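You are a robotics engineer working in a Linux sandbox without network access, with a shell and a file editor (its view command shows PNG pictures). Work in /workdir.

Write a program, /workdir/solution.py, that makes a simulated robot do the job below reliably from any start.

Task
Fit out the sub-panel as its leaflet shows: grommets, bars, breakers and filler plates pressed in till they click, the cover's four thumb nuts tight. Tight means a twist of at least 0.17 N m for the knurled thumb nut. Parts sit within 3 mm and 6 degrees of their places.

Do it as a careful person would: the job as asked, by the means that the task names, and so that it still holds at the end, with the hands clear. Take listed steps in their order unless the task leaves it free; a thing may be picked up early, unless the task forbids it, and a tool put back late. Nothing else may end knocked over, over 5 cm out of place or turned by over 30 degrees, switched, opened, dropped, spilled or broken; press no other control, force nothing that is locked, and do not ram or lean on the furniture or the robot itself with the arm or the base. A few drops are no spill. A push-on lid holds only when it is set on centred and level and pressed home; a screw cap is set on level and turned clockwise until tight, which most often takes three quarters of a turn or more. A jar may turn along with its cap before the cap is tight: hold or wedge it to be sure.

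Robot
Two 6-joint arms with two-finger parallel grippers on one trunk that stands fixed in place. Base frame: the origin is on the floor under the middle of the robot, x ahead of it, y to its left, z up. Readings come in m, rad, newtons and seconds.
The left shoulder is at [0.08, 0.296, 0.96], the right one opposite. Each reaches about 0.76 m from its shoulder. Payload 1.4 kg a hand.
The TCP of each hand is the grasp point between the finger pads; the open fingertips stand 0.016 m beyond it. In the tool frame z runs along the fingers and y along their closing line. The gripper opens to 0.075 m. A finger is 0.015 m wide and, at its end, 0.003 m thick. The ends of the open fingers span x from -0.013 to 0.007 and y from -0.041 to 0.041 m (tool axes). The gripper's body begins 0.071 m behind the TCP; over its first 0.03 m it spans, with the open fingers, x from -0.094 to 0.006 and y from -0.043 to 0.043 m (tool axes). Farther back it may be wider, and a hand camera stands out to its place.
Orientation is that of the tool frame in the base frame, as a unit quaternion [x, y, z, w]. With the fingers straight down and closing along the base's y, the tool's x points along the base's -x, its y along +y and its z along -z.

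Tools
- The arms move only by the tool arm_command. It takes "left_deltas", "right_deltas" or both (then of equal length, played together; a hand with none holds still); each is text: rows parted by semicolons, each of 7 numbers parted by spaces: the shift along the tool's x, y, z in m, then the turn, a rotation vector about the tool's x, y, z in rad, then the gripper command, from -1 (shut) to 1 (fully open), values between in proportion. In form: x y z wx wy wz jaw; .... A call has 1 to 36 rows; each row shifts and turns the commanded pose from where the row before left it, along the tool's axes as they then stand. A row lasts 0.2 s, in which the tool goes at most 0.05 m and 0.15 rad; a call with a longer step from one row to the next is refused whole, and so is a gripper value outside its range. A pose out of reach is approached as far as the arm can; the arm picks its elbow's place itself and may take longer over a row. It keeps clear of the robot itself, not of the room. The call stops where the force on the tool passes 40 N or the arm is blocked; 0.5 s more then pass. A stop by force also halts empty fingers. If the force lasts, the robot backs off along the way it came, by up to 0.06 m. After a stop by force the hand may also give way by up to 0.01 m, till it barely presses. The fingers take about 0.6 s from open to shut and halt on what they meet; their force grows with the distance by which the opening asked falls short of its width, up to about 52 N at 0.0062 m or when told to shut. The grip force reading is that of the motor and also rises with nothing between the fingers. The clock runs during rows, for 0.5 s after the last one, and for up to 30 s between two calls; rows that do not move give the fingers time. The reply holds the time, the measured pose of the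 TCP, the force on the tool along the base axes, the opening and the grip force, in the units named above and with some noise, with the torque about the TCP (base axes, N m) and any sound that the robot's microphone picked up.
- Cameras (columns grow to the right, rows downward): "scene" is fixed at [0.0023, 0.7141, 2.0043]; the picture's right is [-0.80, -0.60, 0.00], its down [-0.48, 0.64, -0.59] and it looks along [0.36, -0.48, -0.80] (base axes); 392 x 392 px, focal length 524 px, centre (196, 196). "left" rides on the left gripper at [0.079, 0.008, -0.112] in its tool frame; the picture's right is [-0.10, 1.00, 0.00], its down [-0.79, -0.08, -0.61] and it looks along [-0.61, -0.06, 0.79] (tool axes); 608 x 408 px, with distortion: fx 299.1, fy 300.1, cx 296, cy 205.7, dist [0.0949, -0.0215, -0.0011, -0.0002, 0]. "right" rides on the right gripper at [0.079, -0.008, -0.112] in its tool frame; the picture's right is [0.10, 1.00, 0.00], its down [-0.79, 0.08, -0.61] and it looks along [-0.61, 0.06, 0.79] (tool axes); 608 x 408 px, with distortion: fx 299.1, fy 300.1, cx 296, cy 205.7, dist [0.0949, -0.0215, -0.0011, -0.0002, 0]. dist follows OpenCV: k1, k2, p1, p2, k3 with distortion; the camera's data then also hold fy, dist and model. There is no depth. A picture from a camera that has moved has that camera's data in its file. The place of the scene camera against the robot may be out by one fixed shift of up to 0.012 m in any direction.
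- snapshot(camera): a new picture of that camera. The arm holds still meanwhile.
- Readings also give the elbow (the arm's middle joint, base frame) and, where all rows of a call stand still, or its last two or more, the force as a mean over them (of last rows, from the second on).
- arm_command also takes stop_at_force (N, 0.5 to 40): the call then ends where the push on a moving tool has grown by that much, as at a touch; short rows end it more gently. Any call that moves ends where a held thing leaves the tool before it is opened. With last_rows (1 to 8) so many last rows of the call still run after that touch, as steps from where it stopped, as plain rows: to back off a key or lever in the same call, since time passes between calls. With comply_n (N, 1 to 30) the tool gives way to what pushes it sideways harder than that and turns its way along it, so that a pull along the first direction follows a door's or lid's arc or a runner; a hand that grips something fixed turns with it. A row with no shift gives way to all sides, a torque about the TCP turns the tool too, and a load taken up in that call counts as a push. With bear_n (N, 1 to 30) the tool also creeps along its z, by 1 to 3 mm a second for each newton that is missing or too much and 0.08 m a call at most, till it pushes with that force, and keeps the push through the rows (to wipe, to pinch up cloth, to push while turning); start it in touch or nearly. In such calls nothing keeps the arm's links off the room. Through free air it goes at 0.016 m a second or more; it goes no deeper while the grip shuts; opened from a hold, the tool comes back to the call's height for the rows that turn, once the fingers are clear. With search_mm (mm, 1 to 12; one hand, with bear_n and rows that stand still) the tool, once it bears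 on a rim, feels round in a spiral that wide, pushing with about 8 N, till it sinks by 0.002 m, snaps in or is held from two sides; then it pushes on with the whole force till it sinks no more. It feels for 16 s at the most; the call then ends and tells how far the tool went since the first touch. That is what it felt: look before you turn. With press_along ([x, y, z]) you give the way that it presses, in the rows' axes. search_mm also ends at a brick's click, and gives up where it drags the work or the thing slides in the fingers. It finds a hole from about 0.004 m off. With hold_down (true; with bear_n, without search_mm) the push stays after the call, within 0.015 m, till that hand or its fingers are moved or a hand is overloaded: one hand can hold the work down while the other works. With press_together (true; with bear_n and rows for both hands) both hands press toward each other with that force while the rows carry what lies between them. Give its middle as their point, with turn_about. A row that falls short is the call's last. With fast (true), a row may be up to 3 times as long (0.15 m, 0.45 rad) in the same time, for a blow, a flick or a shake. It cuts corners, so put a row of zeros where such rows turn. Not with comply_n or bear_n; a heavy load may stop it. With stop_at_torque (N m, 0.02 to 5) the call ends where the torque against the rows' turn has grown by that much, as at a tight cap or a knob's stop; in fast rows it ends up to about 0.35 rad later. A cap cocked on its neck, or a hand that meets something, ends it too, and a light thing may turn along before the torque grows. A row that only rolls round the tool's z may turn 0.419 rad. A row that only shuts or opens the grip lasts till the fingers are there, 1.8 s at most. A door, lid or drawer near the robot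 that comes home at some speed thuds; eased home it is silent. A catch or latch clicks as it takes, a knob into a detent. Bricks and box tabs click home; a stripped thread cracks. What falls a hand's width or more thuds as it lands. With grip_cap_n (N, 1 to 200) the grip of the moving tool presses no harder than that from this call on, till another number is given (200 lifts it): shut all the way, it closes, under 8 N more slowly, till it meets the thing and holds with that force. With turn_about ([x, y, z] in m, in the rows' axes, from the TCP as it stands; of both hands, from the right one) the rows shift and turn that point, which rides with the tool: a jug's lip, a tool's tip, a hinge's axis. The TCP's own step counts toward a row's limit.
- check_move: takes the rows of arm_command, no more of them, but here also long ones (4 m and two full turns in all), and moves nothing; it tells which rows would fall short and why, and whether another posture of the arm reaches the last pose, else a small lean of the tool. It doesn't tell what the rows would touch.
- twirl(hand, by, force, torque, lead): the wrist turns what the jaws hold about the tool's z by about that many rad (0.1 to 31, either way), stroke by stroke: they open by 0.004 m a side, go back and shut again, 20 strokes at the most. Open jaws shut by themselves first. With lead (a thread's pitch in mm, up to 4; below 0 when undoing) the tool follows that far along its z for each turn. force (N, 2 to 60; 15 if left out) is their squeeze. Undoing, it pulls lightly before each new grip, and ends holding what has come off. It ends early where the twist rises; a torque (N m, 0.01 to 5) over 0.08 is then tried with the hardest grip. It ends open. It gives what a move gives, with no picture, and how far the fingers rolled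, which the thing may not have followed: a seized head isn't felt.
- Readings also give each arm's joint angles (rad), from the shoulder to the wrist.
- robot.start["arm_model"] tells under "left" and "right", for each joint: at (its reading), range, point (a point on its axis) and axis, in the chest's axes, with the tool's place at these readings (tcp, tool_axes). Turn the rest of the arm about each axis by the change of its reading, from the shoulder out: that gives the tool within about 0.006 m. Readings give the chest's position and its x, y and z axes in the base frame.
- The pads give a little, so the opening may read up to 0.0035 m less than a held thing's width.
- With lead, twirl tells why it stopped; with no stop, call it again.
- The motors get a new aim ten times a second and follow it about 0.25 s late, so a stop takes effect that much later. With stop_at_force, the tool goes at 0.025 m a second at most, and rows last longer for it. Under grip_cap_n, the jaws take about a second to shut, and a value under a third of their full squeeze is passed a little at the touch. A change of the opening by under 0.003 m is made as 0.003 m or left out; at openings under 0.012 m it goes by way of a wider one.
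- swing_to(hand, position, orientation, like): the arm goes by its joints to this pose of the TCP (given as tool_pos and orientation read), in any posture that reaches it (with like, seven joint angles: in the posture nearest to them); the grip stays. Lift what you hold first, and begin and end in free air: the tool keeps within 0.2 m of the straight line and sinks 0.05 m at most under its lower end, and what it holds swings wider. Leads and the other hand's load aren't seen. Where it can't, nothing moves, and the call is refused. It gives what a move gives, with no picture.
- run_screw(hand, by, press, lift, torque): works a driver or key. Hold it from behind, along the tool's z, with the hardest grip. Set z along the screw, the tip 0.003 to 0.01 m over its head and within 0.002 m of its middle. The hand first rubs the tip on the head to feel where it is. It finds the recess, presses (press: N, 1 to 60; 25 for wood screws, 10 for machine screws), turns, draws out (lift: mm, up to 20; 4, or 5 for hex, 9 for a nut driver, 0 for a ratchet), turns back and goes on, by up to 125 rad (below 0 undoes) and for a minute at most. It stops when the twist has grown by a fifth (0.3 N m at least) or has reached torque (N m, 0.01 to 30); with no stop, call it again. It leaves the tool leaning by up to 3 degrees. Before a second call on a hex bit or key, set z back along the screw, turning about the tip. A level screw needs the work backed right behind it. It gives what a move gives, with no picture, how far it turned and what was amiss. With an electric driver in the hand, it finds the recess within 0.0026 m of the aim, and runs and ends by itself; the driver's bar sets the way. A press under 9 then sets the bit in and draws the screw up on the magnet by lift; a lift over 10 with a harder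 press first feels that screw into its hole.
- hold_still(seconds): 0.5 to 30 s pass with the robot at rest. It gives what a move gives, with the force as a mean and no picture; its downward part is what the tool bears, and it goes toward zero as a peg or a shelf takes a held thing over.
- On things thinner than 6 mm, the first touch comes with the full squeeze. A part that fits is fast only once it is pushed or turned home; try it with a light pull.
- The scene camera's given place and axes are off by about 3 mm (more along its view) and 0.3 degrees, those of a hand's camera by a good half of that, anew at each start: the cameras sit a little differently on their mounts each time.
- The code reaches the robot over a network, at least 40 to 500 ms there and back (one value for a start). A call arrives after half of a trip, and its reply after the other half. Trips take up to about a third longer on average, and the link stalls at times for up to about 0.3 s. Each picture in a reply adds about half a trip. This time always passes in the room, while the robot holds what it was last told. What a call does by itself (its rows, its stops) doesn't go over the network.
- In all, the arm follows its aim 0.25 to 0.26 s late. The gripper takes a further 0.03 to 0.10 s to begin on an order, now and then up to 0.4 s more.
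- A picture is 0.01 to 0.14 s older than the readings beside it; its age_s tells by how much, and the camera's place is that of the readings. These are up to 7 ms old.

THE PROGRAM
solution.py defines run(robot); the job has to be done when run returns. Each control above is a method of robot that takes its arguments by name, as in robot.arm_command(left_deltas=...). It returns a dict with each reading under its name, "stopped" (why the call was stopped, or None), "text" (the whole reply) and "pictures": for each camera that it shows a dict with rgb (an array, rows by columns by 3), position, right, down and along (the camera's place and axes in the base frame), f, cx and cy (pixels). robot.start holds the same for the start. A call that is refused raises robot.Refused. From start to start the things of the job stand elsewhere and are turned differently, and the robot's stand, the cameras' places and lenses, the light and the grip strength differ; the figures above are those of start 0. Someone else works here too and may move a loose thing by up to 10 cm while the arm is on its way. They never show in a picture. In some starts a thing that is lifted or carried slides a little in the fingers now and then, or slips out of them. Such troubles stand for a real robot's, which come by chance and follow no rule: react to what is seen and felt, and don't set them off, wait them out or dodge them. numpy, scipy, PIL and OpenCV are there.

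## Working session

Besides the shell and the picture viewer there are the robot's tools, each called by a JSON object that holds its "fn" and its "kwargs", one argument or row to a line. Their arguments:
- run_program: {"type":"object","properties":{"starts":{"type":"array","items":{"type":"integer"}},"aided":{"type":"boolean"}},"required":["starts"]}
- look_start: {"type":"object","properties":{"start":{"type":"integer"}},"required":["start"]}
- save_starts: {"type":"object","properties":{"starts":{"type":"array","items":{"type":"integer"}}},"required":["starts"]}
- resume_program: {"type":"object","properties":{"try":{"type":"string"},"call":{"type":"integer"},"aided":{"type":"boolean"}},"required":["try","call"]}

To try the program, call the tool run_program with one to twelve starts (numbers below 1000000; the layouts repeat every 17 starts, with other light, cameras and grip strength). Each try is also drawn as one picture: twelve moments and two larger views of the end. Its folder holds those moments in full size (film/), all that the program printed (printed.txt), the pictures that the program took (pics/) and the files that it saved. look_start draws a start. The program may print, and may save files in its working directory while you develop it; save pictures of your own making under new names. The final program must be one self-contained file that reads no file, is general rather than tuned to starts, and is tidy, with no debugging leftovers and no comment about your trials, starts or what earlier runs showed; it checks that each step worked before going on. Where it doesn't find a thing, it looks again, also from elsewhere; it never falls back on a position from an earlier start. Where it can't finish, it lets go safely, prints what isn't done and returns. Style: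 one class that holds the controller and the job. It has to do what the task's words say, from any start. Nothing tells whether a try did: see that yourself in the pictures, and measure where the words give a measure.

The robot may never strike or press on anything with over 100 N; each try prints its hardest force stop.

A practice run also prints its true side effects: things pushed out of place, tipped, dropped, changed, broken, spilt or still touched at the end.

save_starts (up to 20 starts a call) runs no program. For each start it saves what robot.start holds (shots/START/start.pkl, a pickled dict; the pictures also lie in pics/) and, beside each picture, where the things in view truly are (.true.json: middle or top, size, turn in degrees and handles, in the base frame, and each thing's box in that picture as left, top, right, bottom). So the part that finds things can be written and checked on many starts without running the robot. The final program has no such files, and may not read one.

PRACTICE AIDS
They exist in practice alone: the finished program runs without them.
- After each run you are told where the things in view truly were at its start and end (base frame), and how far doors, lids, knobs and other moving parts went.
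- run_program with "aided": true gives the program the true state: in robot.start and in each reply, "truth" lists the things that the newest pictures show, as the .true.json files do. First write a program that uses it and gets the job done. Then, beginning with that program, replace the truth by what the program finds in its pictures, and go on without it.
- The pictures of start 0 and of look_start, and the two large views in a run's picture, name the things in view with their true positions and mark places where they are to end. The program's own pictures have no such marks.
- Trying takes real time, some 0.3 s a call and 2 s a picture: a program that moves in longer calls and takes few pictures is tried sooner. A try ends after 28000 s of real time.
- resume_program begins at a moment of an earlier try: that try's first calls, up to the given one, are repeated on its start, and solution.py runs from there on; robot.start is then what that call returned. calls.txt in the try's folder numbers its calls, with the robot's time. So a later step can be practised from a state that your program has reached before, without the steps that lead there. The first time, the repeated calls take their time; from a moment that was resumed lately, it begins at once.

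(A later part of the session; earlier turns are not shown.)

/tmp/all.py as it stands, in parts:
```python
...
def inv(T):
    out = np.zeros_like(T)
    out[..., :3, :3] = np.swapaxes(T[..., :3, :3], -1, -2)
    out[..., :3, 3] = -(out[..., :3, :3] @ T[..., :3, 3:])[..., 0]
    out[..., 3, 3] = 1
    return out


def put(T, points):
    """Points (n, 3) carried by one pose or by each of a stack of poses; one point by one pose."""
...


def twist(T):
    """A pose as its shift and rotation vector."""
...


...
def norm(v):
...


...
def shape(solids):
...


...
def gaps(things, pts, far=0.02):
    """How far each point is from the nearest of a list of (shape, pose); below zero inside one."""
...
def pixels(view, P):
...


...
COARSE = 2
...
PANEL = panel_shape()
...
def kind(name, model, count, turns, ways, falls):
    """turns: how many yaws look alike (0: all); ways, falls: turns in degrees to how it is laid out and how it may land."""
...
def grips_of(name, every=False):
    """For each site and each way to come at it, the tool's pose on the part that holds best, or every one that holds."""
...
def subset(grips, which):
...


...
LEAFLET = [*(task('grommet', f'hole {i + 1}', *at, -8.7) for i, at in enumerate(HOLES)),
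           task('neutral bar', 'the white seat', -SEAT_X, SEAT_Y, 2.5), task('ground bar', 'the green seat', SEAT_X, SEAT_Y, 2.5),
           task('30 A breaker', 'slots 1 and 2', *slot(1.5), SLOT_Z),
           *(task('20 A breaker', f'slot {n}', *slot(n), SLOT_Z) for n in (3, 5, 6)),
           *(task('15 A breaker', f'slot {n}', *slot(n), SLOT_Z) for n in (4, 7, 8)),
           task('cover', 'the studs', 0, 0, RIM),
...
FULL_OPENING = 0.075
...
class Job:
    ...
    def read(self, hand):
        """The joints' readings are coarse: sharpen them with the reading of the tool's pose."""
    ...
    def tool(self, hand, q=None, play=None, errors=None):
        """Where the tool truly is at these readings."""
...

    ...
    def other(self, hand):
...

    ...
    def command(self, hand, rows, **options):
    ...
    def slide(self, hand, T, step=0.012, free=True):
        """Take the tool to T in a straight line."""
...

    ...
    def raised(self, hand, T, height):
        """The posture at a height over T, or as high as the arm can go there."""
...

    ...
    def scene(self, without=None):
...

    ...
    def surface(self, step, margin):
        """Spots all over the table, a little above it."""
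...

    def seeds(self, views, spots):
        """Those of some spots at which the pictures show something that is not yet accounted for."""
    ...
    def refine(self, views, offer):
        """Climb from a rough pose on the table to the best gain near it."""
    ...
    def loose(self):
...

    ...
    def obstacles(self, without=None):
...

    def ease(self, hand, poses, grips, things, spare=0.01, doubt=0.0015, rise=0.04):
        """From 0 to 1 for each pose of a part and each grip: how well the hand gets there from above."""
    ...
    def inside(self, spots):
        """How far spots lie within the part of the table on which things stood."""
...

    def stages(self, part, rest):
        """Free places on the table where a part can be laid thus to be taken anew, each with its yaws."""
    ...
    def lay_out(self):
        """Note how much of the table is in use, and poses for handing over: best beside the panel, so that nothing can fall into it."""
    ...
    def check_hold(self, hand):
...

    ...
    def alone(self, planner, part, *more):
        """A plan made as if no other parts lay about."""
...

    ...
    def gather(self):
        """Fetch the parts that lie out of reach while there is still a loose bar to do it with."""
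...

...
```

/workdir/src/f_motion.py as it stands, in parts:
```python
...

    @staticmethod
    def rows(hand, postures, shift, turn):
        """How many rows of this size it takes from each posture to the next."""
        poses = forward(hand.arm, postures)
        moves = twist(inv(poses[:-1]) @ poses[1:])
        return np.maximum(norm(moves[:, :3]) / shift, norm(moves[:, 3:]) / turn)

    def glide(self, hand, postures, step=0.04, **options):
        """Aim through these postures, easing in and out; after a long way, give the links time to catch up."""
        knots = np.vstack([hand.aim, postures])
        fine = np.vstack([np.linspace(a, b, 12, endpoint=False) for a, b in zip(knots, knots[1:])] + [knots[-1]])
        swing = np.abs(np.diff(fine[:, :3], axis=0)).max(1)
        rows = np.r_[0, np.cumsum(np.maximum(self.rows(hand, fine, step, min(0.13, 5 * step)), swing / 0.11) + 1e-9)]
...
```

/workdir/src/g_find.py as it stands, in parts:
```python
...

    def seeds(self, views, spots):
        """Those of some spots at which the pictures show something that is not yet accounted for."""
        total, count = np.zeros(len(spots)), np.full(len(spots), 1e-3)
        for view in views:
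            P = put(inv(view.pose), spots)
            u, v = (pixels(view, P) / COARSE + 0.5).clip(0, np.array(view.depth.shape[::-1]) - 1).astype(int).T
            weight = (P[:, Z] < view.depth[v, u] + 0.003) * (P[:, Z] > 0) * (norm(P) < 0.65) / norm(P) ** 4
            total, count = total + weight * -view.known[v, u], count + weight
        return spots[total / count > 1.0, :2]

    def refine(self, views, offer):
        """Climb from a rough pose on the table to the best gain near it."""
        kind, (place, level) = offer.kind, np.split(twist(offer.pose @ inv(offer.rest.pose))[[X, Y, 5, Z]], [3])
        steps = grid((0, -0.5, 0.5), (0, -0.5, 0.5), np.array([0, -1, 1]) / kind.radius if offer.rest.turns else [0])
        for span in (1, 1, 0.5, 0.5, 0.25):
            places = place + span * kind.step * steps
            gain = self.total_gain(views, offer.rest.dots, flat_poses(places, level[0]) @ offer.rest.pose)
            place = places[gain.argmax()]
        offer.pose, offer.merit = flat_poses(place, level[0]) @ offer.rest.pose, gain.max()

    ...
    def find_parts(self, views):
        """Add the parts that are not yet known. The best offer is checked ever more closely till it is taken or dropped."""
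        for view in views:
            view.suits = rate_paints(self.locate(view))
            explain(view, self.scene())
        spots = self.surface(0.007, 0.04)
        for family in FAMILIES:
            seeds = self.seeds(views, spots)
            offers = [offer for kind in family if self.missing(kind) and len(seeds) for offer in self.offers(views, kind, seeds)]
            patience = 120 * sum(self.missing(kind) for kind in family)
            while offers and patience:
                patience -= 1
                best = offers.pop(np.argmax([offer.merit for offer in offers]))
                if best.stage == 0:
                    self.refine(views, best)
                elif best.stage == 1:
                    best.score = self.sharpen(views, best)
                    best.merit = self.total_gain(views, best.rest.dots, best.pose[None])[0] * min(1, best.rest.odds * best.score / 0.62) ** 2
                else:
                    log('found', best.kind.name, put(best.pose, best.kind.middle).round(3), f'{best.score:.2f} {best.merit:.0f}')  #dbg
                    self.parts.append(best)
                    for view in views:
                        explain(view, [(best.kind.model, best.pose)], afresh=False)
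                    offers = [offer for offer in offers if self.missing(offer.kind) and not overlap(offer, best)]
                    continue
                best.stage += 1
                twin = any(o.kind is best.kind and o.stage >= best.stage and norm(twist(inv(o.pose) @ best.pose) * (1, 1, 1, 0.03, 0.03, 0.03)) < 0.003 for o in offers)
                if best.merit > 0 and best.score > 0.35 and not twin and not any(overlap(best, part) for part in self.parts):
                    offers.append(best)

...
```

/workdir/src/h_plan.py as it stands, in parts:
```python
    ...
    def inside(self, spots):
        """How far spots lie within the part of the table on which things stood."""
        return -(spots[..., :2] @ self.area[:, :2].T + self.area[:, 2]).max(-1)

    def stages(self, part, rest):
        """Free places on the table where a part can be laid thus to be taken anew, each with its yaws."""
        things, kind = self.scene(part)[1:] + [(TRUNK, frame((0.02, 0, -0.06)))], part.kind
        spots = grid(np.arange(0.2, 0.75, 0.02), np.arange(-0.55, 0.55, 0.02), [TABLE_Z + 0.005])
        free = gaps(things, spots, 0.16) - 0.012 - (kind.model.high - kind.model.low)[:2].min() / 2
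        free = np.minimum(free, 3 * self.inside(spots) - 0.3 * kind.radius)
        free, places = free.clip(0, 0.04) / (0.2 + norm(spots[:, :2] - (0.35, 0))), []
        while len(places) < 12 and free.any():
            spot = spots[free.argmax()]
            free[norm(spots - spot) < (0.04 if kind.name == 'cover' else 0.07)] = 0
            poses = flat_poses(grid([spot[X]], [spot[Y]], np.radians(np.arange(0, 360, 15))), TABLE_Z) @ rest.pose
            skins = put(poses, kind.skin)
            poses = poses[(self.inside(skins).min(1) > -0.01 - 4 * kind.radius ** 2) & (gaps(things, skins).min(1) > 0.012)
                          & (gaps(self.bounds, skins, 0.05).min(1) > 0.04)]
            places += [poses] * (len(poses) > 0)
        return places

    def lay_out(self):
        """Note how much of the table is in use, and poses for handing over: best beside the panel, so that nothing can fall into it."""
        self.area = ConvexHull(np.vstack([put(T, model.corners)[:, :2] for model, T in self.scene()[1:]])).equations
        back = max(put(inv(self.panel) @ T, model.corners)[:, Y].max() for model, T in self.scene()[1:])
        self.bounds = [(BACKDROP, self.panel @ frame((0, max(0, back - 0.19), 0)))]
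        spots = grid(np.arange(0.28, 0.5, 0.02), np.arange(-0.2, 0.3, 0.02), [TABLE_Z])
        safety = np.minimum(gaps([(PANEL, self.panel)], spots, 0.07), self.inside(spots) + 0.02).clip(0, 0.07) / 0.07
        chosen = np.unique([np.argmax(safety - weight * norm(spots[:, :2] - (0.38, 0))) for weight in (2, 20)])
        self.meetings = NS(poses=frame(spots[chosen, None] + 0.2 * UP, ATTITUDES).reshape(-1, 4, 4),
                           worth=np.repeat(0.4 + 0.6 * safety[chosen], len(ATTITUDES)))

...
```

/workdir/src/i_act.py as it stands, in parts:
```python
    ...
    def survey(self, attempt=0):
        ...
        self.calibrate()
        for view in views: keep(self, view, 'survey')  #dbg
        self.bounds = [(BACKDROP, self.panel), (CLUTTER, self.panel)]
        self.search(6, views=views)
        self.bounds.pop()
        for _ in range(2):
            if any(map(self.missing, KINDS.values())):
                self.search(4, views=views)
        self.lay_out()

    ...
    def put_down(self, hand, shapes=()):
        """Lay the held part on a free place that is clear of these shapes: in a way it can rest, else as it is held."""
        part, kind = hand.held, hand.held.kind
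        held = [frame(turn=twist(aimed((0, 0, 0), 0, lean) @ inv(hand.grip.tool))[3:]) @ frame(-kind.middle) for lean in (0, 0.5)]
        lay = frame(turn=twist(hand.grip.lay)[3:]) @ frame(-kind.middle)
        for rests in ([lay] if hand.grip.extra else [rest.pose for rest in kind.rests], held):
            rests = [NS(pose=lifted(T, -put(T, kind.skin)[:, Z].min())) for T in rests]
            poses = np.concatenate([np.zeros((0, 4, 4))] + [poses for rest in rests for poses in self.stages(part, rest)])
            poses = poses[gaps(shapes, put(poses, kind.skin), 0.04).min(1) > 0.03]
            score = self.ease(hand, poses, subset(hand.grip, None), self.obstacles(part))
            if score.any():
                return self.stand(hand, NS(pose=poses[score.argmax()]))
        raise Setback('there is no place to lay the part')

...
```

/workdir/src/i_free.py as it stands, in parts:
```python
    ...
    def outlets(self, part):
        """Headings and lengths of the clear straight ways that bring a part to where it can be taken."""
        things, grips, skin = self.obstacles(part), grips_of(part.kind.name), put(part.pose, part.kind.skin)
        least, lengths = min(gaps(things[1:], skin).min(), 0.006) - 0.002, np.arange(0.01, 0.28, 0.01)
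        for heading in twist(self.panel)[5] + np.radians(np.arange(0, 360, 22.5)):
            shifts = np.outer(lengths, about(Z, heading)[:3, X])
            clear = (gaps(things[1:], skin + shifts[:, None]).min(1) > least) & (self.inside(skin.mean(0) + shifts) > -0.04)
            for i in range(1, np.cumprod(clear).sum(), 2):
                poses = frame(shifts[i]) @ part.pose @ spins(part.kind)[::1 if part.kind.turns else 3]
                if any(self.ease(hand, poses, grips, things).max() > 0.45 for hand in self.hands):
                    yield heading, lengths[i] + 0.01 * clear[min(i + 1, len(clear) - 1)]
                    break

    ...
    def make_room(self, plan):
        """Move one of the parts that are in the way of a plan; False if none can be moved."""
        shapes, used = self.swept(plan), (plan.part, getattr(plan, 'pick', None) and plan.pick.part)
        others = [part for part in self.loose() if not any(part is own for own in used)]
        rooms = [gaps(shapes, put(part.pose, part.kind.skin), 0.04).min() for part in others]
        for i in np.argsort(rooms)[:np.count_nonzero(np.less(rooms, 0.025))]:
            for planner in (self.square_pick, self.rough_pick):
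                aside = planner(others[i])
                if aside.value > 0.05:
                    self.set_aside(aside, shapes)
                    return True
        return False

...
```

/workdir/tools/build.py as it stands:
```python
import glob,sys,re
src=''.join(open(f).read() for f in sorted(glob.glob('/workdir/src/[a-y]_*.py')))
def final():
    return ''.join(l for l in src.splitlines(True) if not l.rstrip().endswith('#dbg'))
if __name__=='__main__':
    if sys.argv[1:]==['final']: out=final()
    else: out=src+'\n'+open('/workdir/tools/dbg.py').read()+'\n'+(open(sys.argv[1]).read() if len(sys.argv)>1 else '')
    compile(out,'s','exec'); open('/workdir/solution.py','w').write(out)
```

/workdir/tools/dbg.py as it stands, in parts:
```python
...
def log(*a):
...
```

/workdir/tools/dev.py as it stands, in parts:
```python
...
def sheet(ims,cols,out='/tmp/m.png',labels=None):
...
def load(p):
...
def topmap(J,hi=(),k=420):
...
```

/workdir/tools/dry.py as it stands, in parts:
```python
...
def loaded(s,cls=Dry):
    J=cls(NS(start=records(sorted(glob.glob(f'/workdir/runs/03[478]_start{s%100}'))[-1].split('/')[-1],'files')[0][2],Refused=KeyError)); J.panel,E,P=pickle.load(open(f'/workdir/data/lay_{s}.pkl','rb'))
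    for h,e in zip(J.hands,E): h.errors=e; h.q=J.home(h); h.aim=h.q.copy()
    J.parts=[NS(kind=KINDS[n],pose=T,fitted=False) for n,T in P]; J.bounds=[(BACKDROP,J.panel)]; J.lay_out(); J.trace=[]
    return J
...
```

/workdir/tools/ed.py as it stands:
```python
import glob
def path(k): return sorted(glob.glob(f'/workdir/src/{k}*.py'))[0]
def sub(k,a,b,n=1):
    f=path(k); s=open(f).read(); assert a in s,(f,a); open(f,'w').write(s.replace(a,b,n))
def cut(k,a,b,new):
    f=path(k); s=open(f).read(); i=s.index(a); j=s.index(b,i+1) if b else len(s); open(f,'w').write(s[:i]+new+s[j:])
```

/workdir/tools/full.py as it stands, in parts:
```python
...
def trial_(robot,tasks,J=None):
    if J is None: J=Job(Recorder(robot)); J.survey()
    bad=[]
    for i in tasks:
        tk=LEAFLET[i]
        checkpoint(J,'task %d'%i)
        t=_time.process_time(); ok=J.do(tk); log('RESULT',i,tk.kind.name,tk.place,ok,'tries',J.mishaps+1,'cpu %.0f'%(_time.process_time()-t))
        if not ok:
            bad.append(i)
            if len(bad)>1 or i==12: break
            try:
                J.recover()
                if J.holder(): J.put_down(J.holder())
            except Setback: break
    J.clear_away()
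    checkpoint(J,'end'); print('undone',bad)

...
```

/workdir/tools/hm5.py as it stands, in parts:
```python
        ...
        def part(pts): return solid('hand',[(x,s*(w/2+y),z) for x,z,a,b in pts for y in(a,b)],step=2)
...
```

```bash
cd /workdir/tools; cat > /tmp/e.py <<'EOF'
from ed import *
cut('g','''    def seeds(self, views, spots):''','''    def refine(''','''    @staticmethod
    def misfit(views, spots):
        """How badly what is known accounts for the pictures at each spot; 0.5 where none shows it."""
        total, count = np.full(len(spots), 5e-4), np.full(len(spots), 1e-3)
        for view in views:
            P = put(inv(view.pose), spots)
            u, v = (pixels(view, P) / COARSE + 0.5).clip(0, np.array(view.depth.shape[::-1]) - 1).astype(int).T
            weight = (P[:, Z] < view.depth[v, u] + 0.003) * (P[:, Z] > 0) * (norm(P) < 0.65) / norm(P) ** 4
            total, count = total + weight * -view.known[v, u], count + weight
        return total / count

''')
sub('g','seeds = self.seeds(views, spots)','seeds = spots[self.misfit(views, spots) > 1, :2]')
sub('h','''    def lay_out(self):
        """Note how much of the table is in use, and poses for handing over: best beside the panel, so that nothing can fall into it."""
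        self.area = ConvexHull(np.vstack([put(T, model.corners)[:, :2] for model, T in self.scene()[1:]])).equations
''','''    def lay_out(self, views):
        """Note how far the table is seen to go, and poses for handing over: best beside the panel, so that nothing can fall into it."""
        spots = self.surface(0.02, 0)
        seen = [spots[self.misfit(views, spots) < 0.3], *(put(T, model.corners) for model, T in self.scene()[1:])]
        self.area = ConvexHull(np.vstack(seen)[:, :2]).equations
''')
sub('h','"""How far spots lie within the part of the table on which things stood."""','"""How far spots lie within the table\'s edges."""')
sub('i_act','self.lay_out()','self.lay_out(views)')
EOF
PYTHONPATH=. python3 /tmp/e.py; sed -i 's/J.lay_out()/J.misfit=lambda v,s:0*s[:,0]; J.lay_out([])/' dry.py; grep -n "seeds(" *.py | head; ./par dry.py "[18,123]" "[131]"
```

```text
18 83s 131MB 0:r58 1:r64 2:r69 3:l36h 4:l36h 5:l20sl52 6:l15h 7:l23h 8:l35Psl99Psl03hhsr35 9:l15h 10:l04sl14h 11:l02sl17h 12:r85 13:l96a207/12 14:r85a84/42 15:r99a240/0 16:l75a45/48 17:r46 18:l35sr70
123 49s 158MB 0:l78 1:r55 2:l16sr78 3:l46h 4:l46h 5:l34h 6:l41 7:l28h 8:l14h 9:l14hh 10:r04hh 11:r02sr37 12:r48sr96 13:l99a240/0 14:r91a231/6 15:r96a240/0 16:l40a225/12 17:l35 18:l40sr87
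131 323s 216MB 0:r78 1:l77 2:r66 3:r41~Ps< nut l11 0.18 [  3. 236.]>< nut l11 0.32 [ 1. 96.]>r99Psr87Ps< nut r11 0.34 [ -1. -96.]>l56Ps< nut r stick 0.28 [  -2. -196.]>r00Ps< nut r stick 0.48 [ -1. -76.]>r00Psl99PFAIL(there is no  [[0.35, 0.37]]) 4:l85 5:l33h 6:l22h 7:r39sr84 8:-- 9:l16h 10:l23h 11:l11sl24h 12:r99 13:r99a240/0 14:r99a237/0 15:r86a240/0 16:l96a216/12 17:r54 18:<late l11 0.10 [ 1. 58.]><late r stick 0.35 [ 1. 96.]>r00Psl08sr94
```

```bash
cd /workdir; cat > /tmp/t2.py <<'EOF'
from dry import *
import traceback, cProfile, pstats
J=loaded(131)
for i in range(3):
    tk=LEAFLET[i]; c=[p for p in J.loose() if p.kind is tk.kind]; c[0].pose,c[0].fitted=J.panel@tk.seat,True
os.environ['V']='1'
pr=cProfile.Profile(); pr.enable()
try: J.gather()
except Setback: traceback.print_exc()
pr.disable(); pstats.Stats(pr).sort_stats('cumtime').print_stats(14)
sheet([topmap(J,k=520)],1)
pickle.dump((J.panel,[h.errors for h in J.hands],[(p.kind.name,p.pose) for p in J.parts if not p.fitted]),open('/workdir/data/lay_231.pkl','wb'))
EOF
tools/r < /tmp/t2.py 2>&1 | grep -v "travel\|pushed" | cut -c1-160
```

```text
Traceback (most recent call last):
  File "/workdir/tools/_tmp12413.py", line 9, in <module>
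    try: J.gather()
         ~~~~~~~~^^
  File "/tmp/all.py", line 1984, in gather
    if self.holder() or not self.free([part for part in self.loose() if self.alone(self.square_pick, part).value < 0.2]):
                            ~~~~~~~~~^^^^^^^^^^^^^^^^^^^^^^^^^^^^^^^^^^^^^^^^^^^^^^^^^^^^^^^^^^^^^^^^^^^^^^^^^^^^^^^^^^^
  File "/tmp/all.py", line 1977, in free
    if any(plan.value and self.make_room(plan) for plan in (self.alone(planner, part, *more) for part in parts)):
       ~~~^^^^^^^^^^^^^^^^^^^^^^^^^^^^^^^^^^^^^^^^^^^^^^^^^^^^^^^^^^^^^^^^^^^^^^^^^^^^^^^^^^^^^^^^^^^^^^^^^^^^^^
  File "/tmp/all.py", line 1977, in <genexpr>
    if any(plan.value and self.make_room(plan) for plan in (self.alone(planner, part, *more) for part in parts)):
                          ~~~~~~~~~~~~~~^^^^^^
  File "/tmp/all.py", line 1960, in make_room
    self.set_aside(aside, shapes)
    ~~~~~~~~~~~~~~^^^^^^^^^^^^^^^
  File "/tmp/all.py", line 1943, in set_aside
    self.put_down(self.holder(), shapes)
    ~~~~~~~~~~~~~^^^^^^^^^^^^^^^^^^^^^^^
  File "/workdir/tools/dry.py", line 38, in put_down
    def put_down(s,*a): s.note('P'); Job.put_down(s,*a)
                                     ~~~~~~~~~~~~^^^^^^
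  File "/tmp/all.py", line 1778, in put_down
    raise Setback('there is no place to lay the part')
dev.Setback: there is no place to lay the part
ASIDE neutral bar left value 0.51 extra 4 [0.224 0.073 0.748]
PUSH thumb nut right value 0.34 [ 0.224 -0.257  0.748] [-0.001 -0.096  0.   ] 0.011
ASIDE neutral bar right value 0.88 extra 0 [0.28  0.09  0.748]
PUSH thumb nut left value 0.18 [ 0.227 -0.147  0.748] [0.003 0.236 0.   ] 0.011
PUSH thumb nut left value 0.32 [ 0.228 -0.024  0.748] [0.001 0.096 0.   ] 0.011
ASIDE thumb nut right value 1.01 extra 0 [0.229 0.066 0.748]
PUSH thumb nut left value 0.28 [ 0.18  -0.143  0.748] [-0.002 -0.196  0.   ] stick
PUSH thumb nut left value 0.47 [ 0.179 -0.264  0.748] [-0.001 -0.076  0.   ] stick
ASIDE thumb nut left value 0.99 extra 0 [0.186 0.362 0.748]
ASIDE 20 A breaker left value 1.01 extra 0 [0.351 0.366 0.752]
         27048183 function calls (27012252 primitive calls) in 241.880 seconds

   Ordered by: cumulative time
   List reduced from 461 to 14 due to restriction <14>

   ncalls  tottime  percall  cumtime  percall filename:lineno(function)
        1    0.001    0.001  241.876  241.876 /tmp/all.py:1981(gather)
       10    0.001    0.000  218.147   21.815 /tmp/all.py:1964(free)
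     5065    0.305    0.000  183.854    0.036 /tmp/all.py:1090(arm_room)
65584/55438  142.163    0.002  179.712    0.003 /tmp/all.py:238(gaps)
       37    0.196    0.005  178.102    4.814 /tmp/all.py:1873(best_push)
    10130    4.530    0.000  173.015    0.017 /tmp/all.py:572(hand_room)
     4225    0.594    0.000  154.916    0.037 /tmp/all.py:1384(ease)
30964/15364    0.026    0.000  151.454    0.010 {built-in method builtins.max}
19913/10006    0.047    0.000  149.730    0.015 {built-in method builtins.any}
       67    0.163    0.002  123.257    1.840 /tmp/all.py:1845(outlets)
     5646    0.035    0.000  119.742    0.021 /tmp/all.py:1854(<genexpr>)
      191    0.011    0.000   80.815    0.423 /tmp/all.py:1945(alone)
       47    0.000    0.000   62.617    1.332 /tmp/all.py:1977(<genexpr>)
        8    0.000    0.000   32.378    4.047 /tmp/all.py:1972(<lambda>)
```

View /tmp/m.png

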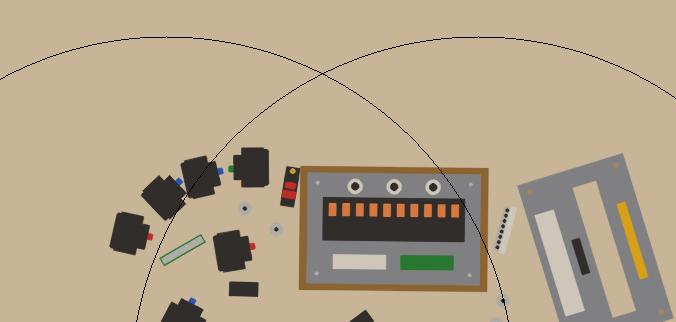

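```bash
cd /workdir/tools; cat > /tmp/e.py <<'EOF'
from ed import *
sub('i_free','''put(part.pose, part.kind.skin), 0.04).min() for part in others]''','''put(part.pose, part.kind.skin)).min() for part in others]''')
sub('i_free','np.less(rooms, 0.025)','np.less(rooms, 0.008)')
sub('i_free','''        things, grips, skin = self.obstacles(part), grips_of(part.kind.name), put(part.pose, part.kind.skin)
''','''        things, fixed, skin = self.obstacles(part), self.alone(self.obstacles, part), put(part.pose, part.kind.skin)
        grips = subset(grips_of(part.kind.name), np.flatnonzero(grips_of(part.kind.name).worth > 0.7)[::2])
''')
sub('i_free','self.ease(hand, poses, grips, things).max() > 0.45','self.ease(hand, poses, grips, fixed).max() > 0.45')
sub('h','def stages(self, part, rest):','def stages(self, part, rest, shapes=()):')
sub('h','''        free = np.minimum(free, 3 * self.inside(spots) - 0.3 * kind.radius)
''','''        free = np.min([free, 3 * self.inside(spots) - 0.3 * kind.radius, gaps(shapes, spots, 0.1) - 0.025], 0)
''')
sub('h','& (gaps(self.bounds, skins, 0.05).min(1) > 0.04)]','& (gaps(self.bounds, skins, 0.05).min(1) > 0.04) & (gaps(shapes, skins).min(1) > 0.015)]')
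sub('i_act','''self.stages(part, rest)])
            poses = poses[gaps(shapes, put(poses, kind.skin), 0.04).min(1) > 0.03]
''','''self.stages(part, rest, shapes)])
''')
EOF
PYTHONPATH=. python3 /tmp/e.py; ./par dry.py "[17,30,123,18]" "[131]"
```

```text
17 57s 191MB 0:r65 1:r73 2:<mmet l stick 0.13 [ 0. 38.]>l00Ps<mmet l stick 0.62 [22. 51.]>l00Psl57Psl09sr78 3:l43h 4:r98 5:l55 6:l30 7:r28h 8:l16h 9:r30 10:l13h 11:l02sl17h 12:r45sr89 13:l98a231/6 14:r85a99/42 15:r85a240/6 16:l75a66/48 17:r33 18:l35sr70
30 25s 191MB 0:r78 1:l72 2:r55 3:l51~Psl17h 4:l44h 5:l20h 6:r15h 7:r22h 8:l12sr41 9:l34 10:l12h 11:l10h 12:r97 13:l99a240/6 14:r96a153/18 15:r99a240/0 16:l89a117/36 17:l26sr52 18:l44sr87
123 47s 191MB 0:l78 1:r55 2:l16sr78 3:l46h 4:l46h 5:l34h 6:l41 7:l28h 8:l14h 9:l14hh 10:r04hh 11:r02sr37 12:r48sr96 13:l99a240/0 14:r91a231/6 15:r96a240/0 16:l40a225/12 17:l35 18:l40sr87
18 40s 191MB 0:r58 1:r64 2:r69 3:l36h 4:l36h 5:l20sl52 6:l15h 7:l23h 8:l35Psl99Psl03hh 9:l15h 10:l04sl14h 11:l02sl17h 12:r85 13:l96a207/12 14:r85a84/42 15:r99a240/0 16:l75a45/48 17:r46 18:l35sr70
131 168s 215MB 0:r78 1:l77 2:r66 3:r41~Ps<late l11 0.20 [  2. 156.]><late l11 0.33 [ 1. 76.]>< nut l11 0.18 [  3. 236.]>< nut l11 0.32 [ 1. 96.]>r87Ps< nut r11 0.34 [ -1. -96.]>l09~Ps< nut l11 0.20 [  3. 216.]>< nut l11 0.37 [ 1. 96.]>r46h 4:l85 5:l33h 6:l24h 7:l41sr84 8:l24h 9:l16h 10:l23h 11:l16sr47 12:r99 13:r99a240/0 14:r99a237/0 15:r86a240/0 16:l96a216/12 17:r54 18:l47sr94
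```

```bash
cd /workdir; tools/r <<'EOF'
for s in range(17,34):
    P=pickle.load(open(f'/workdir/data/lay_{s}.pkl','rb'))[0]; print(s%17,twist(P)[[0,1,5]].round(3),end='; ')
EOF
cat > tools/clumsy.py <<'EOF'
CLUMSY=[]
_travel=Job.travel
def _drop(s,hand,where):
    log('DROPTEST',where,hand.held.kind.name,s.tool(hand)[:3,3].round(3))
    hand.jaw=min(1,2*(hand.width+0.02)/FULL_OPENING-1); s.command(hand,np.zeros((3,6))); hand.jaw=-1; s.command(hand,np.zeros((5,6))); s.check_hold(hand)
def travel(s,hand,goal):
    on=hand.held and not s.other(hand).held and hand.held.kind.name!='cover' and s.mishaps==0 and any(norm(s.panel[:2,3]-c)<0.02 for c in CLUMSY)
    r=np.random.default_rng(_n[0]).uniform()
    over=lambda: gaps([(PANEL,s.panel)],(s.tool(hand)[:3,3]*(1,1,0)+(0,0,0.75))[None],0.05)[0]<0.03
    if on and r<0.22 and not over():
        s.slide(hand,s.tool(hand,s.raised(hand,s.tool(hand),0.3*r))); _drop(s,hand,'early')
    _travel(s,hand,goal)
    if on and r>0.8 and (not over() or hand.held.kind.name in('thumb nut','filler plate')): _drop(s,hand,'late')
Job.travel=travel
EOF
```

```text
0 [ 0.559 -0.084 -1.582]; 1 [ 0.574 -0.092 -1.591]; 2 [ 0.47  -0.132 -1.574]; 3 [ 0.481 -0.184 -1.583]; 4 [ 0.525 -0.03  -1.572]; 5 [ 0.516 -0.138 -1.581]; 6 [ 0.431 -0.025 -1.559]; 7 [ 0.502 -0.074 -1.56 ]; 8 [ 0.473 -0.026 -1.57 ]; 9 [ 0.52  -0.032 -1.573]; 10 [ 0.467 -0.031 -1.575]; 11 [ 0.464  0.018 -1.582]; 12 [ 0.476 -0.122 -1.558]; 13 [ 0.474 -0.083 -1.58 ]; 14 [ 0.36  -0.136 -1.582]; 15 [ 0.422  0.021 -1.564]; 16 [ 0.415  0.025 -1.549]; 
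```

```bash
cd /workdir; python3 - <<'EOF'
s=open('tools/clumsy.py').read()
s=s.replace("CLUMSY=[]","CLUMSY=[(0.481,-0.184),(0.464,0.018),(0.473,-0.026)]; OTHERS=[(0.559,-0.084),(0.52,-0.032),(0.431,-0.025),(0.474,-0.083),(0.36,-0.136)]")
s=s.replace("any(norm(s.panel[:2,3]-c)<0.02 for c in CLUMSY)","norm(s.panel[:2,3]-CLUMSY).min()<norm(s.panel[:2,3]-OTHERS).min()")
open('tools/clumsy.py','w').write(s)
open('/tmp/tail.py','w').write(s+open('tools/full.py').read().replace("if len(bad)>1 or i==12","if len(bad)>2 or i==12"))
EOF
python3 tools/build.py /tmp/tail.py; cp -r src src_bak_041
```

```text
(no output)
```

{"fn": "run_program", "kwargs": {
  "starts": [34,43,40,47,48,37,42,45],
  "aided": true
}}

```text
start 34: the program ran to its end; ended at 4150 s after 1857 calls; force stops 0; side effects: none; picture: runs/041_start34/film.png
truly, at the start (base frame, m): panel cover middle [0.537, -0.443, 0.751], turned -25.0 degrees; cable grommet middle [0.372, 0.213, 0.75], turned 136.0 degrees; cable grommet middle [0.385, -0.12, 0.75], turned 62.0 degrees; neutral bar middle [0.448, 0.191, 0.748], turned -132.0 degrees; ground bar middle [0.44, 0.324, 0.751], turned -96.0 degrees; twenty amp breaker middle [0.617, 0.151, 0.752], turned 1.0 degrees; fifteen amp breaker middle [0.733, 0.221, 0.752], turned 177.0 degrees; fifteen amp breaker middle [0.639, 0.229, 0.752], turned -16.0 degrees; twenty amp breaker middle [0.664, 0.404, 0.752], turned 66.0 degrees; fifteen amp breaker middle [0.499, 0.117, 0.777], turned -83.0 degrees; twenty amp breaker middle [0.54, 0.21, 0.777], turned -90.0 degrees; thirty amp breaker middle [0.532, 0.294, 0.777], turned -89.0 degrees; knurled thumb nut middle [0.429, -0.179, 0.747], turned 51.0 degrees; knurled thumb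 nut middle [0.413, 0.03, 0.747], turned -26.0 degrees; knurled thumb nut middle [0.432, -0.018, 0.747], turned 163.0 degrees; knurled thumb nut middle [0.518, 0.402, 0.747], turned 35.0 degrees
truly, at the end (base frame, m): panel cover middle [0.569, -0.081, 0.835], turned -90.0 degrees; cable grommet middle [0.719, 0.073, 0.75], turned -68.0 degrees; twenty amp breaker middle [0.588, -0.067, 0.81], turned -90.0 degrees; fifteen amp breaker middle [0.588, -0.146, 0.81], turned -89.0 degrees; fifteen amp breaker middle [0.588, -0.119, 0.81], turned -90.0 degrees; twenty amp breaker middle [0.588, -0.015, 0.81], turned -89.0 degrees; fifteen amp breaker middle [0.588, -0.041, 0.81], turned -90.0 degrees; twenty amp breaker middle [0.588, -0.093, 0.81], turned -90.0 degrees; thirty amp breaker middle [0.588, 0.025, 0.81], turned -89.0 degrees; knurled thumb nut middle [0.483, -0.227, 0.833], turned -30.0 degrees; knurled thumb nut middle [0.657, -0.227, 0.833], turned -70.0 degrees; knurled thumb nut middle [0.657, 0.067, 0.833], turned 121.0 degrees; knurled thumb nut middle [0.483, 0.067, 0.833], turned -42.0 degrees; filler plate middle [0.587, -0.199, 0.828], turned -90.0 degrees; filler plate middle [0.587, -0.173, 0.828], turned -90.0 degrees
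undone [2]

start 43: the program ran to its end; ended at 4147 s after 1771 calls; force stops 0; side effects: none; picture: runs/041_start43/film.png
truly, at the start (base frame, m): panel cover middle [0.5, -0.384, 0.751], turned 179.0 degrees; cable grommet middle [0.429, 0.198, 0.75], turned 14.0 degrees; cable grommet middle [0.536, 0.26, 0.75], turned -88.0 degrees; neutral bar middle [0.353, 0.172, 0.748], turned -96.0 degrees; ground bar middle [0.445, 0.464, 0.748], turned -89.0 degrees; twenty amp breaker middle [0.654, 0.197, 0.752], turned -111.0 degrees; fifteen amp breaker middle [0.648, 0.307, 0.752], turned -165.0 degrees; fifteen amp breaker middle [0.602, 0.459, 0.752], turned -46.0 degrees; twenty amp breaker middle [0.353, 0.467, 0.752], turned -110.0 degrees; fifteen amp breaker middle [0.512, 0.206, 0.777], turned -75.0 degrees; twenty amp breaker middle [0.519, 0.403, 0.777], turned 2.0 degrees; thirty amp breaker middle [0.436, 0.342, 0.766], turned -14.0 degrees; knurled thumb nut middle [0.407, 0.257, 0.747], turned -94.0 degrees; knurled thumb nut middle [0.377, 0.015, 0.747], turned 103.0 degrees; knurled thumb nut middle [0.301, -0.197, 0.747], turned 155.0 degrees; knurled thumb nut middle [0.347, 0.084, 0.747], turned -129.0 degrees
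truly, at the end (base frame, m): panel cover middle [0.52, -0.029, 0.835], turned -90.0 degrees; twenty amp breaker middle [0.538, -0.043, 0.81], turned -90.0 degrees; fifteen amp breaker middle [0.538, -0.095, 0.81], turned -90.0 degrees; fifteen amp breaker middle [0.538, -0.069, 0.81], turned -90.0 degrees; twenty amp breaker middle [0.538, -0.017, 0.81], turned -90.0 degrees; fifteen amp breaker middle [0.538, 0.009, 0.81], turned -90.0 degrees; twenty amp breaker middle [0.538, 0.036, 0.81], turned -90.0 degrees; thirty amp breaker middle [0.538, 0.075, 0.81], turned -90.0 degrees; knurled thumb nut middle [0.433, 0.117, 0.833], turned -49.0 degrees; knurled thumb nut middle [0.607, 0.117, 0.833], turned 28.0 degrees; knurled thumb nut middle [0.607, -0.177, 0.833], turned 76.0 degrees; knurled thumb nut middle [0.433, -0.177, 0.833], turned -14.0 degrees; filler plate middle [0.539, -0.121, 0.828], turned -90.0 degrees; filler plate middle [0.539, -0.147, 0.828], turned 90.0 degrees
undone []

start 40: the program ran to its end; ended at 2601 s after 946 calls; force stops 1, the hardest at 46 N; side effects: none; picture: runs/041_start40/film.png
truly, at the start (base frame, m): panel cover middle [0.368, -0.357, 0.751], turned 13.0 degrees; cable grommet middle [0.32, 0.493, 0.75], turned 137.0 degrees; cable grommet middle [0.289, -0.171, 0.75], turned 81.0 degrees; cable grommet middle [0.204, 0.077, 0.75], turned -67.0 degrees; neutral bar middle [0.323, 0.344, 0.748], turned 103.0 degrees; ground bar middle [0.422, 0.469, 0.748], turned 134.0 degrees; twenty amp breaker middle [0.507, 0.194, 0.777], turned -121.0 degrees; fifteen amp breaker middle [0.482, 0.257, 0.777], turned -95.0 degrees; fifteen amp breaker middle [0.528, 0.34, 0.752], turned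 -112.0 degrees; twenty amp breaker middle [0.529, 0.443, 0.752], turned -160.0 degrees; fifteen amp breaker middle [0.242, 0.015, 0.752], turned 56.0 degrees; twenty amp breaker middle [0.285, 0.192, 0.752], turned 32.0 degrees; thirty amp breaker middle [0.408, 0.349, 0.766], turned 82.0 degrees; knurled thumb nut middle [0.287, -0.036, 0.747], turned 99.0 degrees; knurled thumb nut middle [0.209, -0.148, 0.747], turned 167.0 degrees; knurled thumb nut middle [0.202, -0.048, 0.747], turned -14.0 degrees
truly, at the end (base frame, m): panel cover middle [0.368, -0.357, 0.751], turned 13.0 degrees; cable grommet middle [0.501, 0.045, 0.764], turned 137.0 degrees; cable grommet middle [0.283, -0.09, 0.75], turned -13.0 degrees; cable grommet middle [0.501, -0.105, 0.764], turned 139.0 degrees; neutral bar middle [0.247, 0.08, 0.777], turned 71.0 degrees; ground bar middle [0.243, 0.075, 0.8], turned 73.0 degrees; twenty amp breaker middle [0.507, 0.194, 0.777], turned -121.0 degrees; fifteen amp breaker middle [0.482, 0.257, 0.777], turned -95.0 degrees; fifteen amp breaker middle [0.528, 0.34, 0.752], turned -112.0 degrees; twenty amp breaker middle [0.529, 0.443, 0.752], turned -160.0 degrees; fifteen amp breaker middle [0.253, 0.048, 0.752], turned 71.0 degrees; twenty amp breaker middle [0.285, 0.192, 0.752], turned 32.0 degrees; thirty amp breaker middle [0.408, 0.349, 0.766], turned 82.0 degrees; knurled thumb nut middle [0.287, -0.036, 0.747], turned 99.0 degrees; knurled thumb nut middle [0.209, -0.148, 0.747], turned 167.0 degrees; knurled thumb nut middle [0.202, -0.048, 0.747], turned -14.0 degrees
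undone [1, 3, 4]

start 47: the program ran to its end; ended at 3355 s after 1461 calls; force stops 0; side effects: none; picture: runs/041_start47/film.png
truly, at the start (base frame, m): panel cover middle [0.422, -0.434, 0.751], turned 90.0 degrees; cable grommet middle [0.28, 0.361, 0.75], turned -55.0 degrees; cable grommet middle [0.262, -0.073, 0.75], turned 176.0 degrees; cable grommet middle [0.329, -0.039, 0.75], turned -117.0 degrees; neutral bar middle [0.395, 0.209, 0.748], turned -178.0 degrees; ground bar middle [0.28, 0.184, 0.748], turned -123.0 degrees; twenty amp breaker middle [0.598, 0.15, 0.752], turned -91.0 degrees; fifteen amp breaker middle [0.564, 0.402, 0.752], turned -151.0 degrees; fifteen amp breaker middle [0.511, 0.263, 0.752], turned -163.0 degrees; twenty amp breaker middle [0.619, 0.325, 0.753], turned -134.0 degrees; fifteen amp breaker middle [0.381, 0.159, 0.777], turned -100.0 degrees; twenty amp breaker middle [0.299, 0.064, 0.752], turned 15.0 degrees; thirty amp breaker middle [0.457, 0.402, 0.766], turned -145.0 degrees; knurled thumb nut middle [0.319, -0.128, 0.747], turned -33.0 degrees; knurled thumb nut middle [0.281, -0.197, 0.747], turned -1.0 degrees; knurled thumb nut middle [0.26, -0.138, 0.747], turned 130.0 degrees
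truly, at the end (base frame, m): panel cover middle [0.469, -0.079, 0.835], turned -90.0 degrees; twenty amp breaker middle [0.488, -0.067, 0.81], turned -90.0 degrees; fifteen amp breaker middle [0.488, -0.119, 0.81], turned -90.0 degrees; fifteen amp breaker middle [0.488, -0.145, 0.81], turned -90.0 degrees; twenty amp breaker middle [0.488, -0.014, 0.81], turned -90.0 degrees; fifteen amp breaker middle [0.488, -0.041, 0.81], turned -90.0 degrees; twenty amp breaker middle [0.488, -0.093, 0.81], turned -89.0 degrees; thirty amp breaker middle [0.488, 0.025, 0.81], turned -89.0 degrees; knurled thumb nut middle [0.557, 0.067, 0.833], turned -47.0 degrees; knurled thumb nut middle [0.383, -0.227, 0.833], turned 177.0 degrees; knurled thumb nut middle [0.557, -0.227, 0.833], turned 25.0 degrees; knurled thumb nut middle [0.383, 0.067, 0.833], turned 7.0 degrees; filler plate middle [0.487, -0.17, 0.829], turned 90.0 degrees; filler plate middle [0.487, -0.197, 0.828], turned -90.0 degrees
undone []

start 48: the program ran to its end; ended at 4448 s after 1663 calls; force stops 0; side effects: none; picture: runs/041_start48/film.png
truly, at the start (base frame, m): panel cover middle [0.33, -0.518, 0.751], turned -162.0 degrees; cable grommet middle [0.414, 0.157, 0.75], turned 156.0 degrees; cable grommet middle [0.326, 0.067, 0.75], turned -165.0 degrees; cable grommet middle [0.306, -0.33, 0.75], turned 114.0 degrees; neutral bar middle [0.231, 0.077, 0.748], turned 173.0 degrees; ground bar middle [0.263, 0.281, 0.751], turned -97.0 degrees; twenty amp breaker middle [0.449, 0.07, 0.777], turned 82.0 degrees; fifteen amp breaker middle [0.197, 0.268, 0.752], turned 153.0 degrees; fifteen amp breaker middle [0.467, 0.235, 0.752], turned 103.0 degrees; twenty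 amp breaker middle [0.355, 0.37, 0.752], turned 78.0 degrees; fifteen amp breaker middle [0.432, 0.305, 0.752], turned 134.0 degrees; twenty amp breaker middle [0.326, 0.173, 0.752], turned 100.0 degrees; thirty amp breaker middle [0.485, 0.15, 0.766], turned -89.0 degrees; knurled thumb nut middle [0.234, -0.251, 0.747], turned -79.0 degrees; knurled thumb nut middle [0.19, 0.365, 0.747], turned -22.0 degrees; filler plate middle [0.252, 0.157, 0.749], turned 179.0 degrees
truly, at the end (base frame, m): panel cover middle [0.37, -0.13, 0.835], turned -90.0 degrees; cable grommet middle [0.451, -0.205, 0.764], turned 44.0 degrees; twenty amp breaker middle [0.388, -0.117, 0.81], turned -90.0 degrees; fifteen amp breaker middle [0.388, -0.195, 0.81], turned -90.0 degrees; fifteen amp breaker middle [0.388, -0.169, 0.81], turned -90.0 degrees; twenty amp breaker middle [0.388, -0.064, 0.81], turned -90.0 degrees; fifteen amp breaker middle [0.388, -0.091, 0.81], turned -90.0 degrees; twenty amp breaker middle [0.388, -0.143, 0.81], turned -90.0 degrees; thirty amp breaker middle [0.388, -0.025, 0.81], turned -90.0 degrees; knurled thumb nut middle [0.283, 0.017, 0.833], turned -38.0 degrees; knurled thumb nut middle [0.457, -0.277, 0.833], turned 107.0 degrees; knurled thumb nut middle [0.283, -0.277, 0.833], turned 126.0 degrees; filler plate middle [0.388, -0.222, 0.828], turned 90.0 degrees; filler plate middle [0.174, -0.016, 0.749], turned -117.0 degrees
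undone [16, 18]

start 37: the program ran to its end; ended at 3690 s after 1226 calls; force stops 0; side effects: sp breaker1 on the floor; sp filler1 is still touched; sp breaker6 was dropped, not set down; sp breaker3 was dropped, not set down; sp breaker1 was dropped, not set down; picture: runs/041_start37/film.png
truly, at the start (base frame, m): panel cover middle [0.525, -0.555, 0.751], turned -89.0 degrees; cable grommet middle [0.258, -0.146, 0.75], turned -67.0 degrees; cable grommet middle [0.307, -0.413, 0.75], turned -76.0 degrees; cable grommet middle [0.32, -0.252, 0.75], turned 82.0 degrees; neutral bar middle [0.309, 0.313, 0.748], turned -71.0 degrees; ground bar middle [0.398, 0.297, 0.748], turned 92.0 degrees; twenty amp breaker middle [0.609, -0.037, 0.777], turned -175.0 degrees; fifteen amp breaker middle [0.554, 0.11, 0.752], turned -136.0 degrees; fifteen amp breaker middle [0.364, 0.216, 0.752], turned 123.0 degrees; twenty amp breaker middle [0.587, 0.232, 0.752], turned 14.0 degrees; fifteen amp breaker middle [0.427, 0.108, 0.752], turned -12.0 degrees; twenty amp breaker middle [0.483, 0.323, 0.752], turned 90.0 degrees; thirty amp breaker middle [0.462, 0.237, 0.766], turned 49.0 degrees; knurled thumb nut middle [0.316, -0.106, 0.747], turned -117.0 degrees; knurled thumb nut middle [0.373, -0.531, 0.747], turned 87.0 degrees; knurled thumb nut middle [0.32, -0.481, 0.747], turned 33.0 degrees
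truly, at the end (base frame, m): panel cover middle [0.525, -0.555, 0.751], turned -89.0 degrees; cable grommet middle [0.551, -0.255, 0.764], turned -111.0 degrees; cable grommet middle [0.551, -0.18, 0.764], turned 115.0 degrees; neutral bar middle [0.406, -0.115, 0.776], turned 90.0 degrees; ground bar middle [0.406, -0.245, 0.776], turned 91.0 degrees; twenty amp breaker middle [0.488, -0.167, 0.81], turned -90.0 degrees; fifteen amp breaker middle [0.488, -0.141, 0.81], turned -89.0 degrees; twenty amp breaker middle [0.341, 0.037, 0.752], turned 51.0 degrees; fifteen amp breaker middle [0.488, -0.219, 0.81], turned -90.0 degrees; twenty amp breaker middle [0.488, -0.114, 0.81], turned -90.0 degrees; thirty amp breaker middle [0.255, 0.038, 0.766], turned 5.0 degrees; knurled thumb nut middle [0.316, -0.106, 0.747], turned -117.0 degrees; knurled thumb nut middle [0.373, -0.531, 0.747], turned 87.0 degrees; knurled thumb nut middle [0.32, -0.481, 0.747], turned 33.0 degrees; knurled thumb nut middle [0.355, 0.169, 0.747], turned 92.0 degrees; filler plate middle [0.324, -0.037, 0.749], turned 163.0 degrees
undone [5, 8, 11]

start 42: the program ran to its end; ended at 2868 s after 1076 calls; force stops 1, the hardest at 115 N; side effects: sp breaker1 is still touched; picture: runs/041_start42/film.png
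truly, at the start (base frame, m): panel cover middle [0.425, -0.414, 0.751], turned 172.0 degrees; cable grommet middle [0.394, 0.187, 0.75], turned -28.0 degrees; cable grommet middle [0.273, 0.123, 0.75], turned -82.0 degrees; cable grommet middle [0.353, -0.231, 0.75], turned 169.0 degrees; neutral bar middle [0.339, 0.216, 0.751], turned -76.0 degrees; ground bar middle [0.598, 0.467, 0.748], turned 138.0 degrees; twenty amp breaker middle [0.454, 0.376, 0.752], turned 87.0 degrees; fifteen amp breaker middle [0.601, 0.233, 0.752], turned -102.0 degrees; fifteen amp breaker middle [0.575, 0.352, 0.752], turned 169.0 degrees; twenty amp breaker middle [0.416, 0.456, 0.777], turned 63.0 degrees; fifteen amp breaker middle [0.477, 0.178, 0.777], turned -84.0 degrees; twenty amp breaker middle [0.313, 0.433, 0.752], turned -12.0 degrees; thirty amp breaker middle [0.454, 0.274, 0.766], turned -38.0 degrees; knurled thumb nut middle [0.293, 0.062, 0.747], turned -58.0 degrees; knurled thumb nut middle [0.321, -0.096, 0.747], turned -54.0 degrees; knurled thumb nut middle [0.291, -0.025, 0.747], turned 90.0 degrees
truly, at the end (base frame, m): panel cover middle [0.425, -0.414, 0.751], turned 172.0 degrees; cable grommet middle [0.551, 0.045, 0.764], turned -24.0 degrees; cable grommet middle [0.551, -0.105, 0.764], turned -155.0 degrees; cable grommet middle [0.551, -0.03, 0.764], turned 112.0 degrees; neutral bar middle [0.406, 0.035, 0.776], turned -90.0 degrees; ground bar middle [0.693, 0.493, 0.748], turned 144.0 degrees; twenty amp breaker middle [0.488, -0.017, 0.81], turned -89.0 degrees; fifteen amp breaker middle [0.188, 0.371, 1.007], turned 39.0 degrees; fifteen amp breaker middle [0.488, 0.009, 0.81], turned -90.0 degrees; twenty amp breaker middle [0.14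, 0.193, 0.058], turned 61.0 degrees; fifteen amp breaker middle [0.488, -0.069, 0.81], turned -90.0 degrees; twenty amp breaker middle [0.488, 0.036, 0.81], turned -90.0 degrees; thirty amp breaker middle [0.488, 0.075, 0.81], turned -90.0 degrees; knurled thumb nut middle [0.189, 0.037, 0.053], turned -30.0 degrees; knurled thumb nut middle [0.322, -0.097, 0.747], turned -55.0 degrees; knurled thumb nut middle [0.305, -0.081, 0.751], turned 3.0 degrees
undone [4, 8, 11]

start 45: the program ran to its end; ended at 5176 s after 2155 calls; force stops 0; side effects: sp breaker5 on the floor; picture: runs/041_start45/film.png
truly, at the start (base frame, m): panel cover middle [0.417, -0.332, 0.751], turned 2.0 degrees; cable grommet middle [0.464, 0.303, 0.75], turned 60.0 degrees; cable grommet middle [0.331, -0.03, 0.75], turned 125.0 degrees; cable grommet middle [0.3, 0.039, 0.75], turned -32.0 degrees; neutral bar middle [0.563, 0.516, 0.748], turned -7.0 degrees; ground bar middle [0.31, 0.345, 0.748], turned 138.0 degrees; twenty amp breaker middle [0.579, 0.233, 0.777], turned -95.0 degrees; fifteen amp breaker middle [0.583, 0.297, 0.777], turned -107.0 degrees; fifteen amp breaker middle [0.621, 0.402, 0.777], turned 177.0 degrees; twenty amp breaker middle [0.552, 0.426, 0.777], turned -90.0 degrees; fifteen amp breaker middle [0.447, 0.24, 0.752], turned 18.0 degrees; twenty amp breaker middle [0.458, 0.375, 0.752], turned -76.0 degrees; thirty amp breaker middle [0.391, 0.509, 0.766], turned -37.0 degrees; knurled thumb nut middle [0.28, -0.104, 0.747], turned -116.0 degrees; knurled thumb nut middle [0.369, -0.172, 0.747], turned 69.0 degrees; knurled thumb nut middle [0.318, 0.089, 0.747], turned -163.0 degrees
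truly, at the end (base frame, m): panel cover middle [0.469, 0.019, 0.835], turned -90.0 degrees; cable grommet middle [0.551, -0.055, 0.764], turned 158.0 degrees; twenty amp breaker middle [0.488, 0.086, 0.81], turned -89.0 degrees; fifteen amp breaker middle [0.488, 0.059, 0.81], turned -90.0 degrees; fifteen amp breaker middle [0.488, -0.045, 0.81], turned -90.0 degrees; twenty amp breaker middle [0.488, 0.033, 0.81], turned -90.0 degrees; fifteen amp breaker middle [0.488, -0.019, 0.81], turned -90.0 degrees; twenty amp breaker middle [0.429, -0.105, 0.012], turned -59.0 degrees; knurled thumb nut middle [0.383, 0.167, 0.833], turned -83.0 degrees; knurled thumb nut middle [0.383, -0.127, 0.833], turned 79.0 degrees; knurled thumb nut middle [0.308, 0.061, 0.752], turned 124.0 degrees; knurled thumb nut middle [0.557, -0.127, 0.833], turned 109.0 degrees; filler plate middle [0.487, -0.072, 0.828], turned 90.0 degrees
undone [8, 16, 18]
```

```bash
cd /workdir
for s in 34 43 40 47 48 37 42 45; do tools/rs 041_start$s; done; grep -n "reply:" runs/041_start42/log.txt | grep -v "snap\|click" | cut -c1-170 | head -30
```

```text
041_start34_* 041_start43_* 041_start40_* 041_start47_* 041_start48_* 041_start37_* 041_start42_* 041_start45_* 545:[445 1100]    reply:  thud 
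764:[643 1585]    reply:   ['left hand out of reach, approached as far as the arm can']
910:[735 1905]    reply:  thud 
911:[736 1906]    reply:  thud 
1215:[1036 2712]    reply: stopped in row 1 (left hand): the force on the tool passed its limit a  grep: runs/041_start34_*/log.txt: No such file or directory
grep: runs/041_start34_*/log.txt: No such file or directory
grep: runs/041_start43_*/log.txt: No such file or directory
grep: runs/041_start43_*/log.txt: No such file or directory
grep: runs/041_start40_*/log.txt: No such file or directory
grep: runs/041_start40_*/log.txt: No such file or directory
grep: runs/041_start47_*/log.txt: No such file or directory
grep: runs/041_start47_*/log.txt: No such file or directory
grep: runs/041_start48_*/log.txt: No such file or directory
grep: runs/041_start48_*/log.txt: No such file or directory
grep: runs/041_start37_*/log.txt: No such file or directory
grep: runs/041_start37_*/log.txt: No such file or directory
grep: runs/041_start42_*/log.txt: No such file or directory
grep: runs/041_start42_*/log.txt: No such file or directory
grep: runs/041_start45_*/log.txt: No such file or directory
grep: runs/041_start45_*/log.txt: No such file or directory
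```

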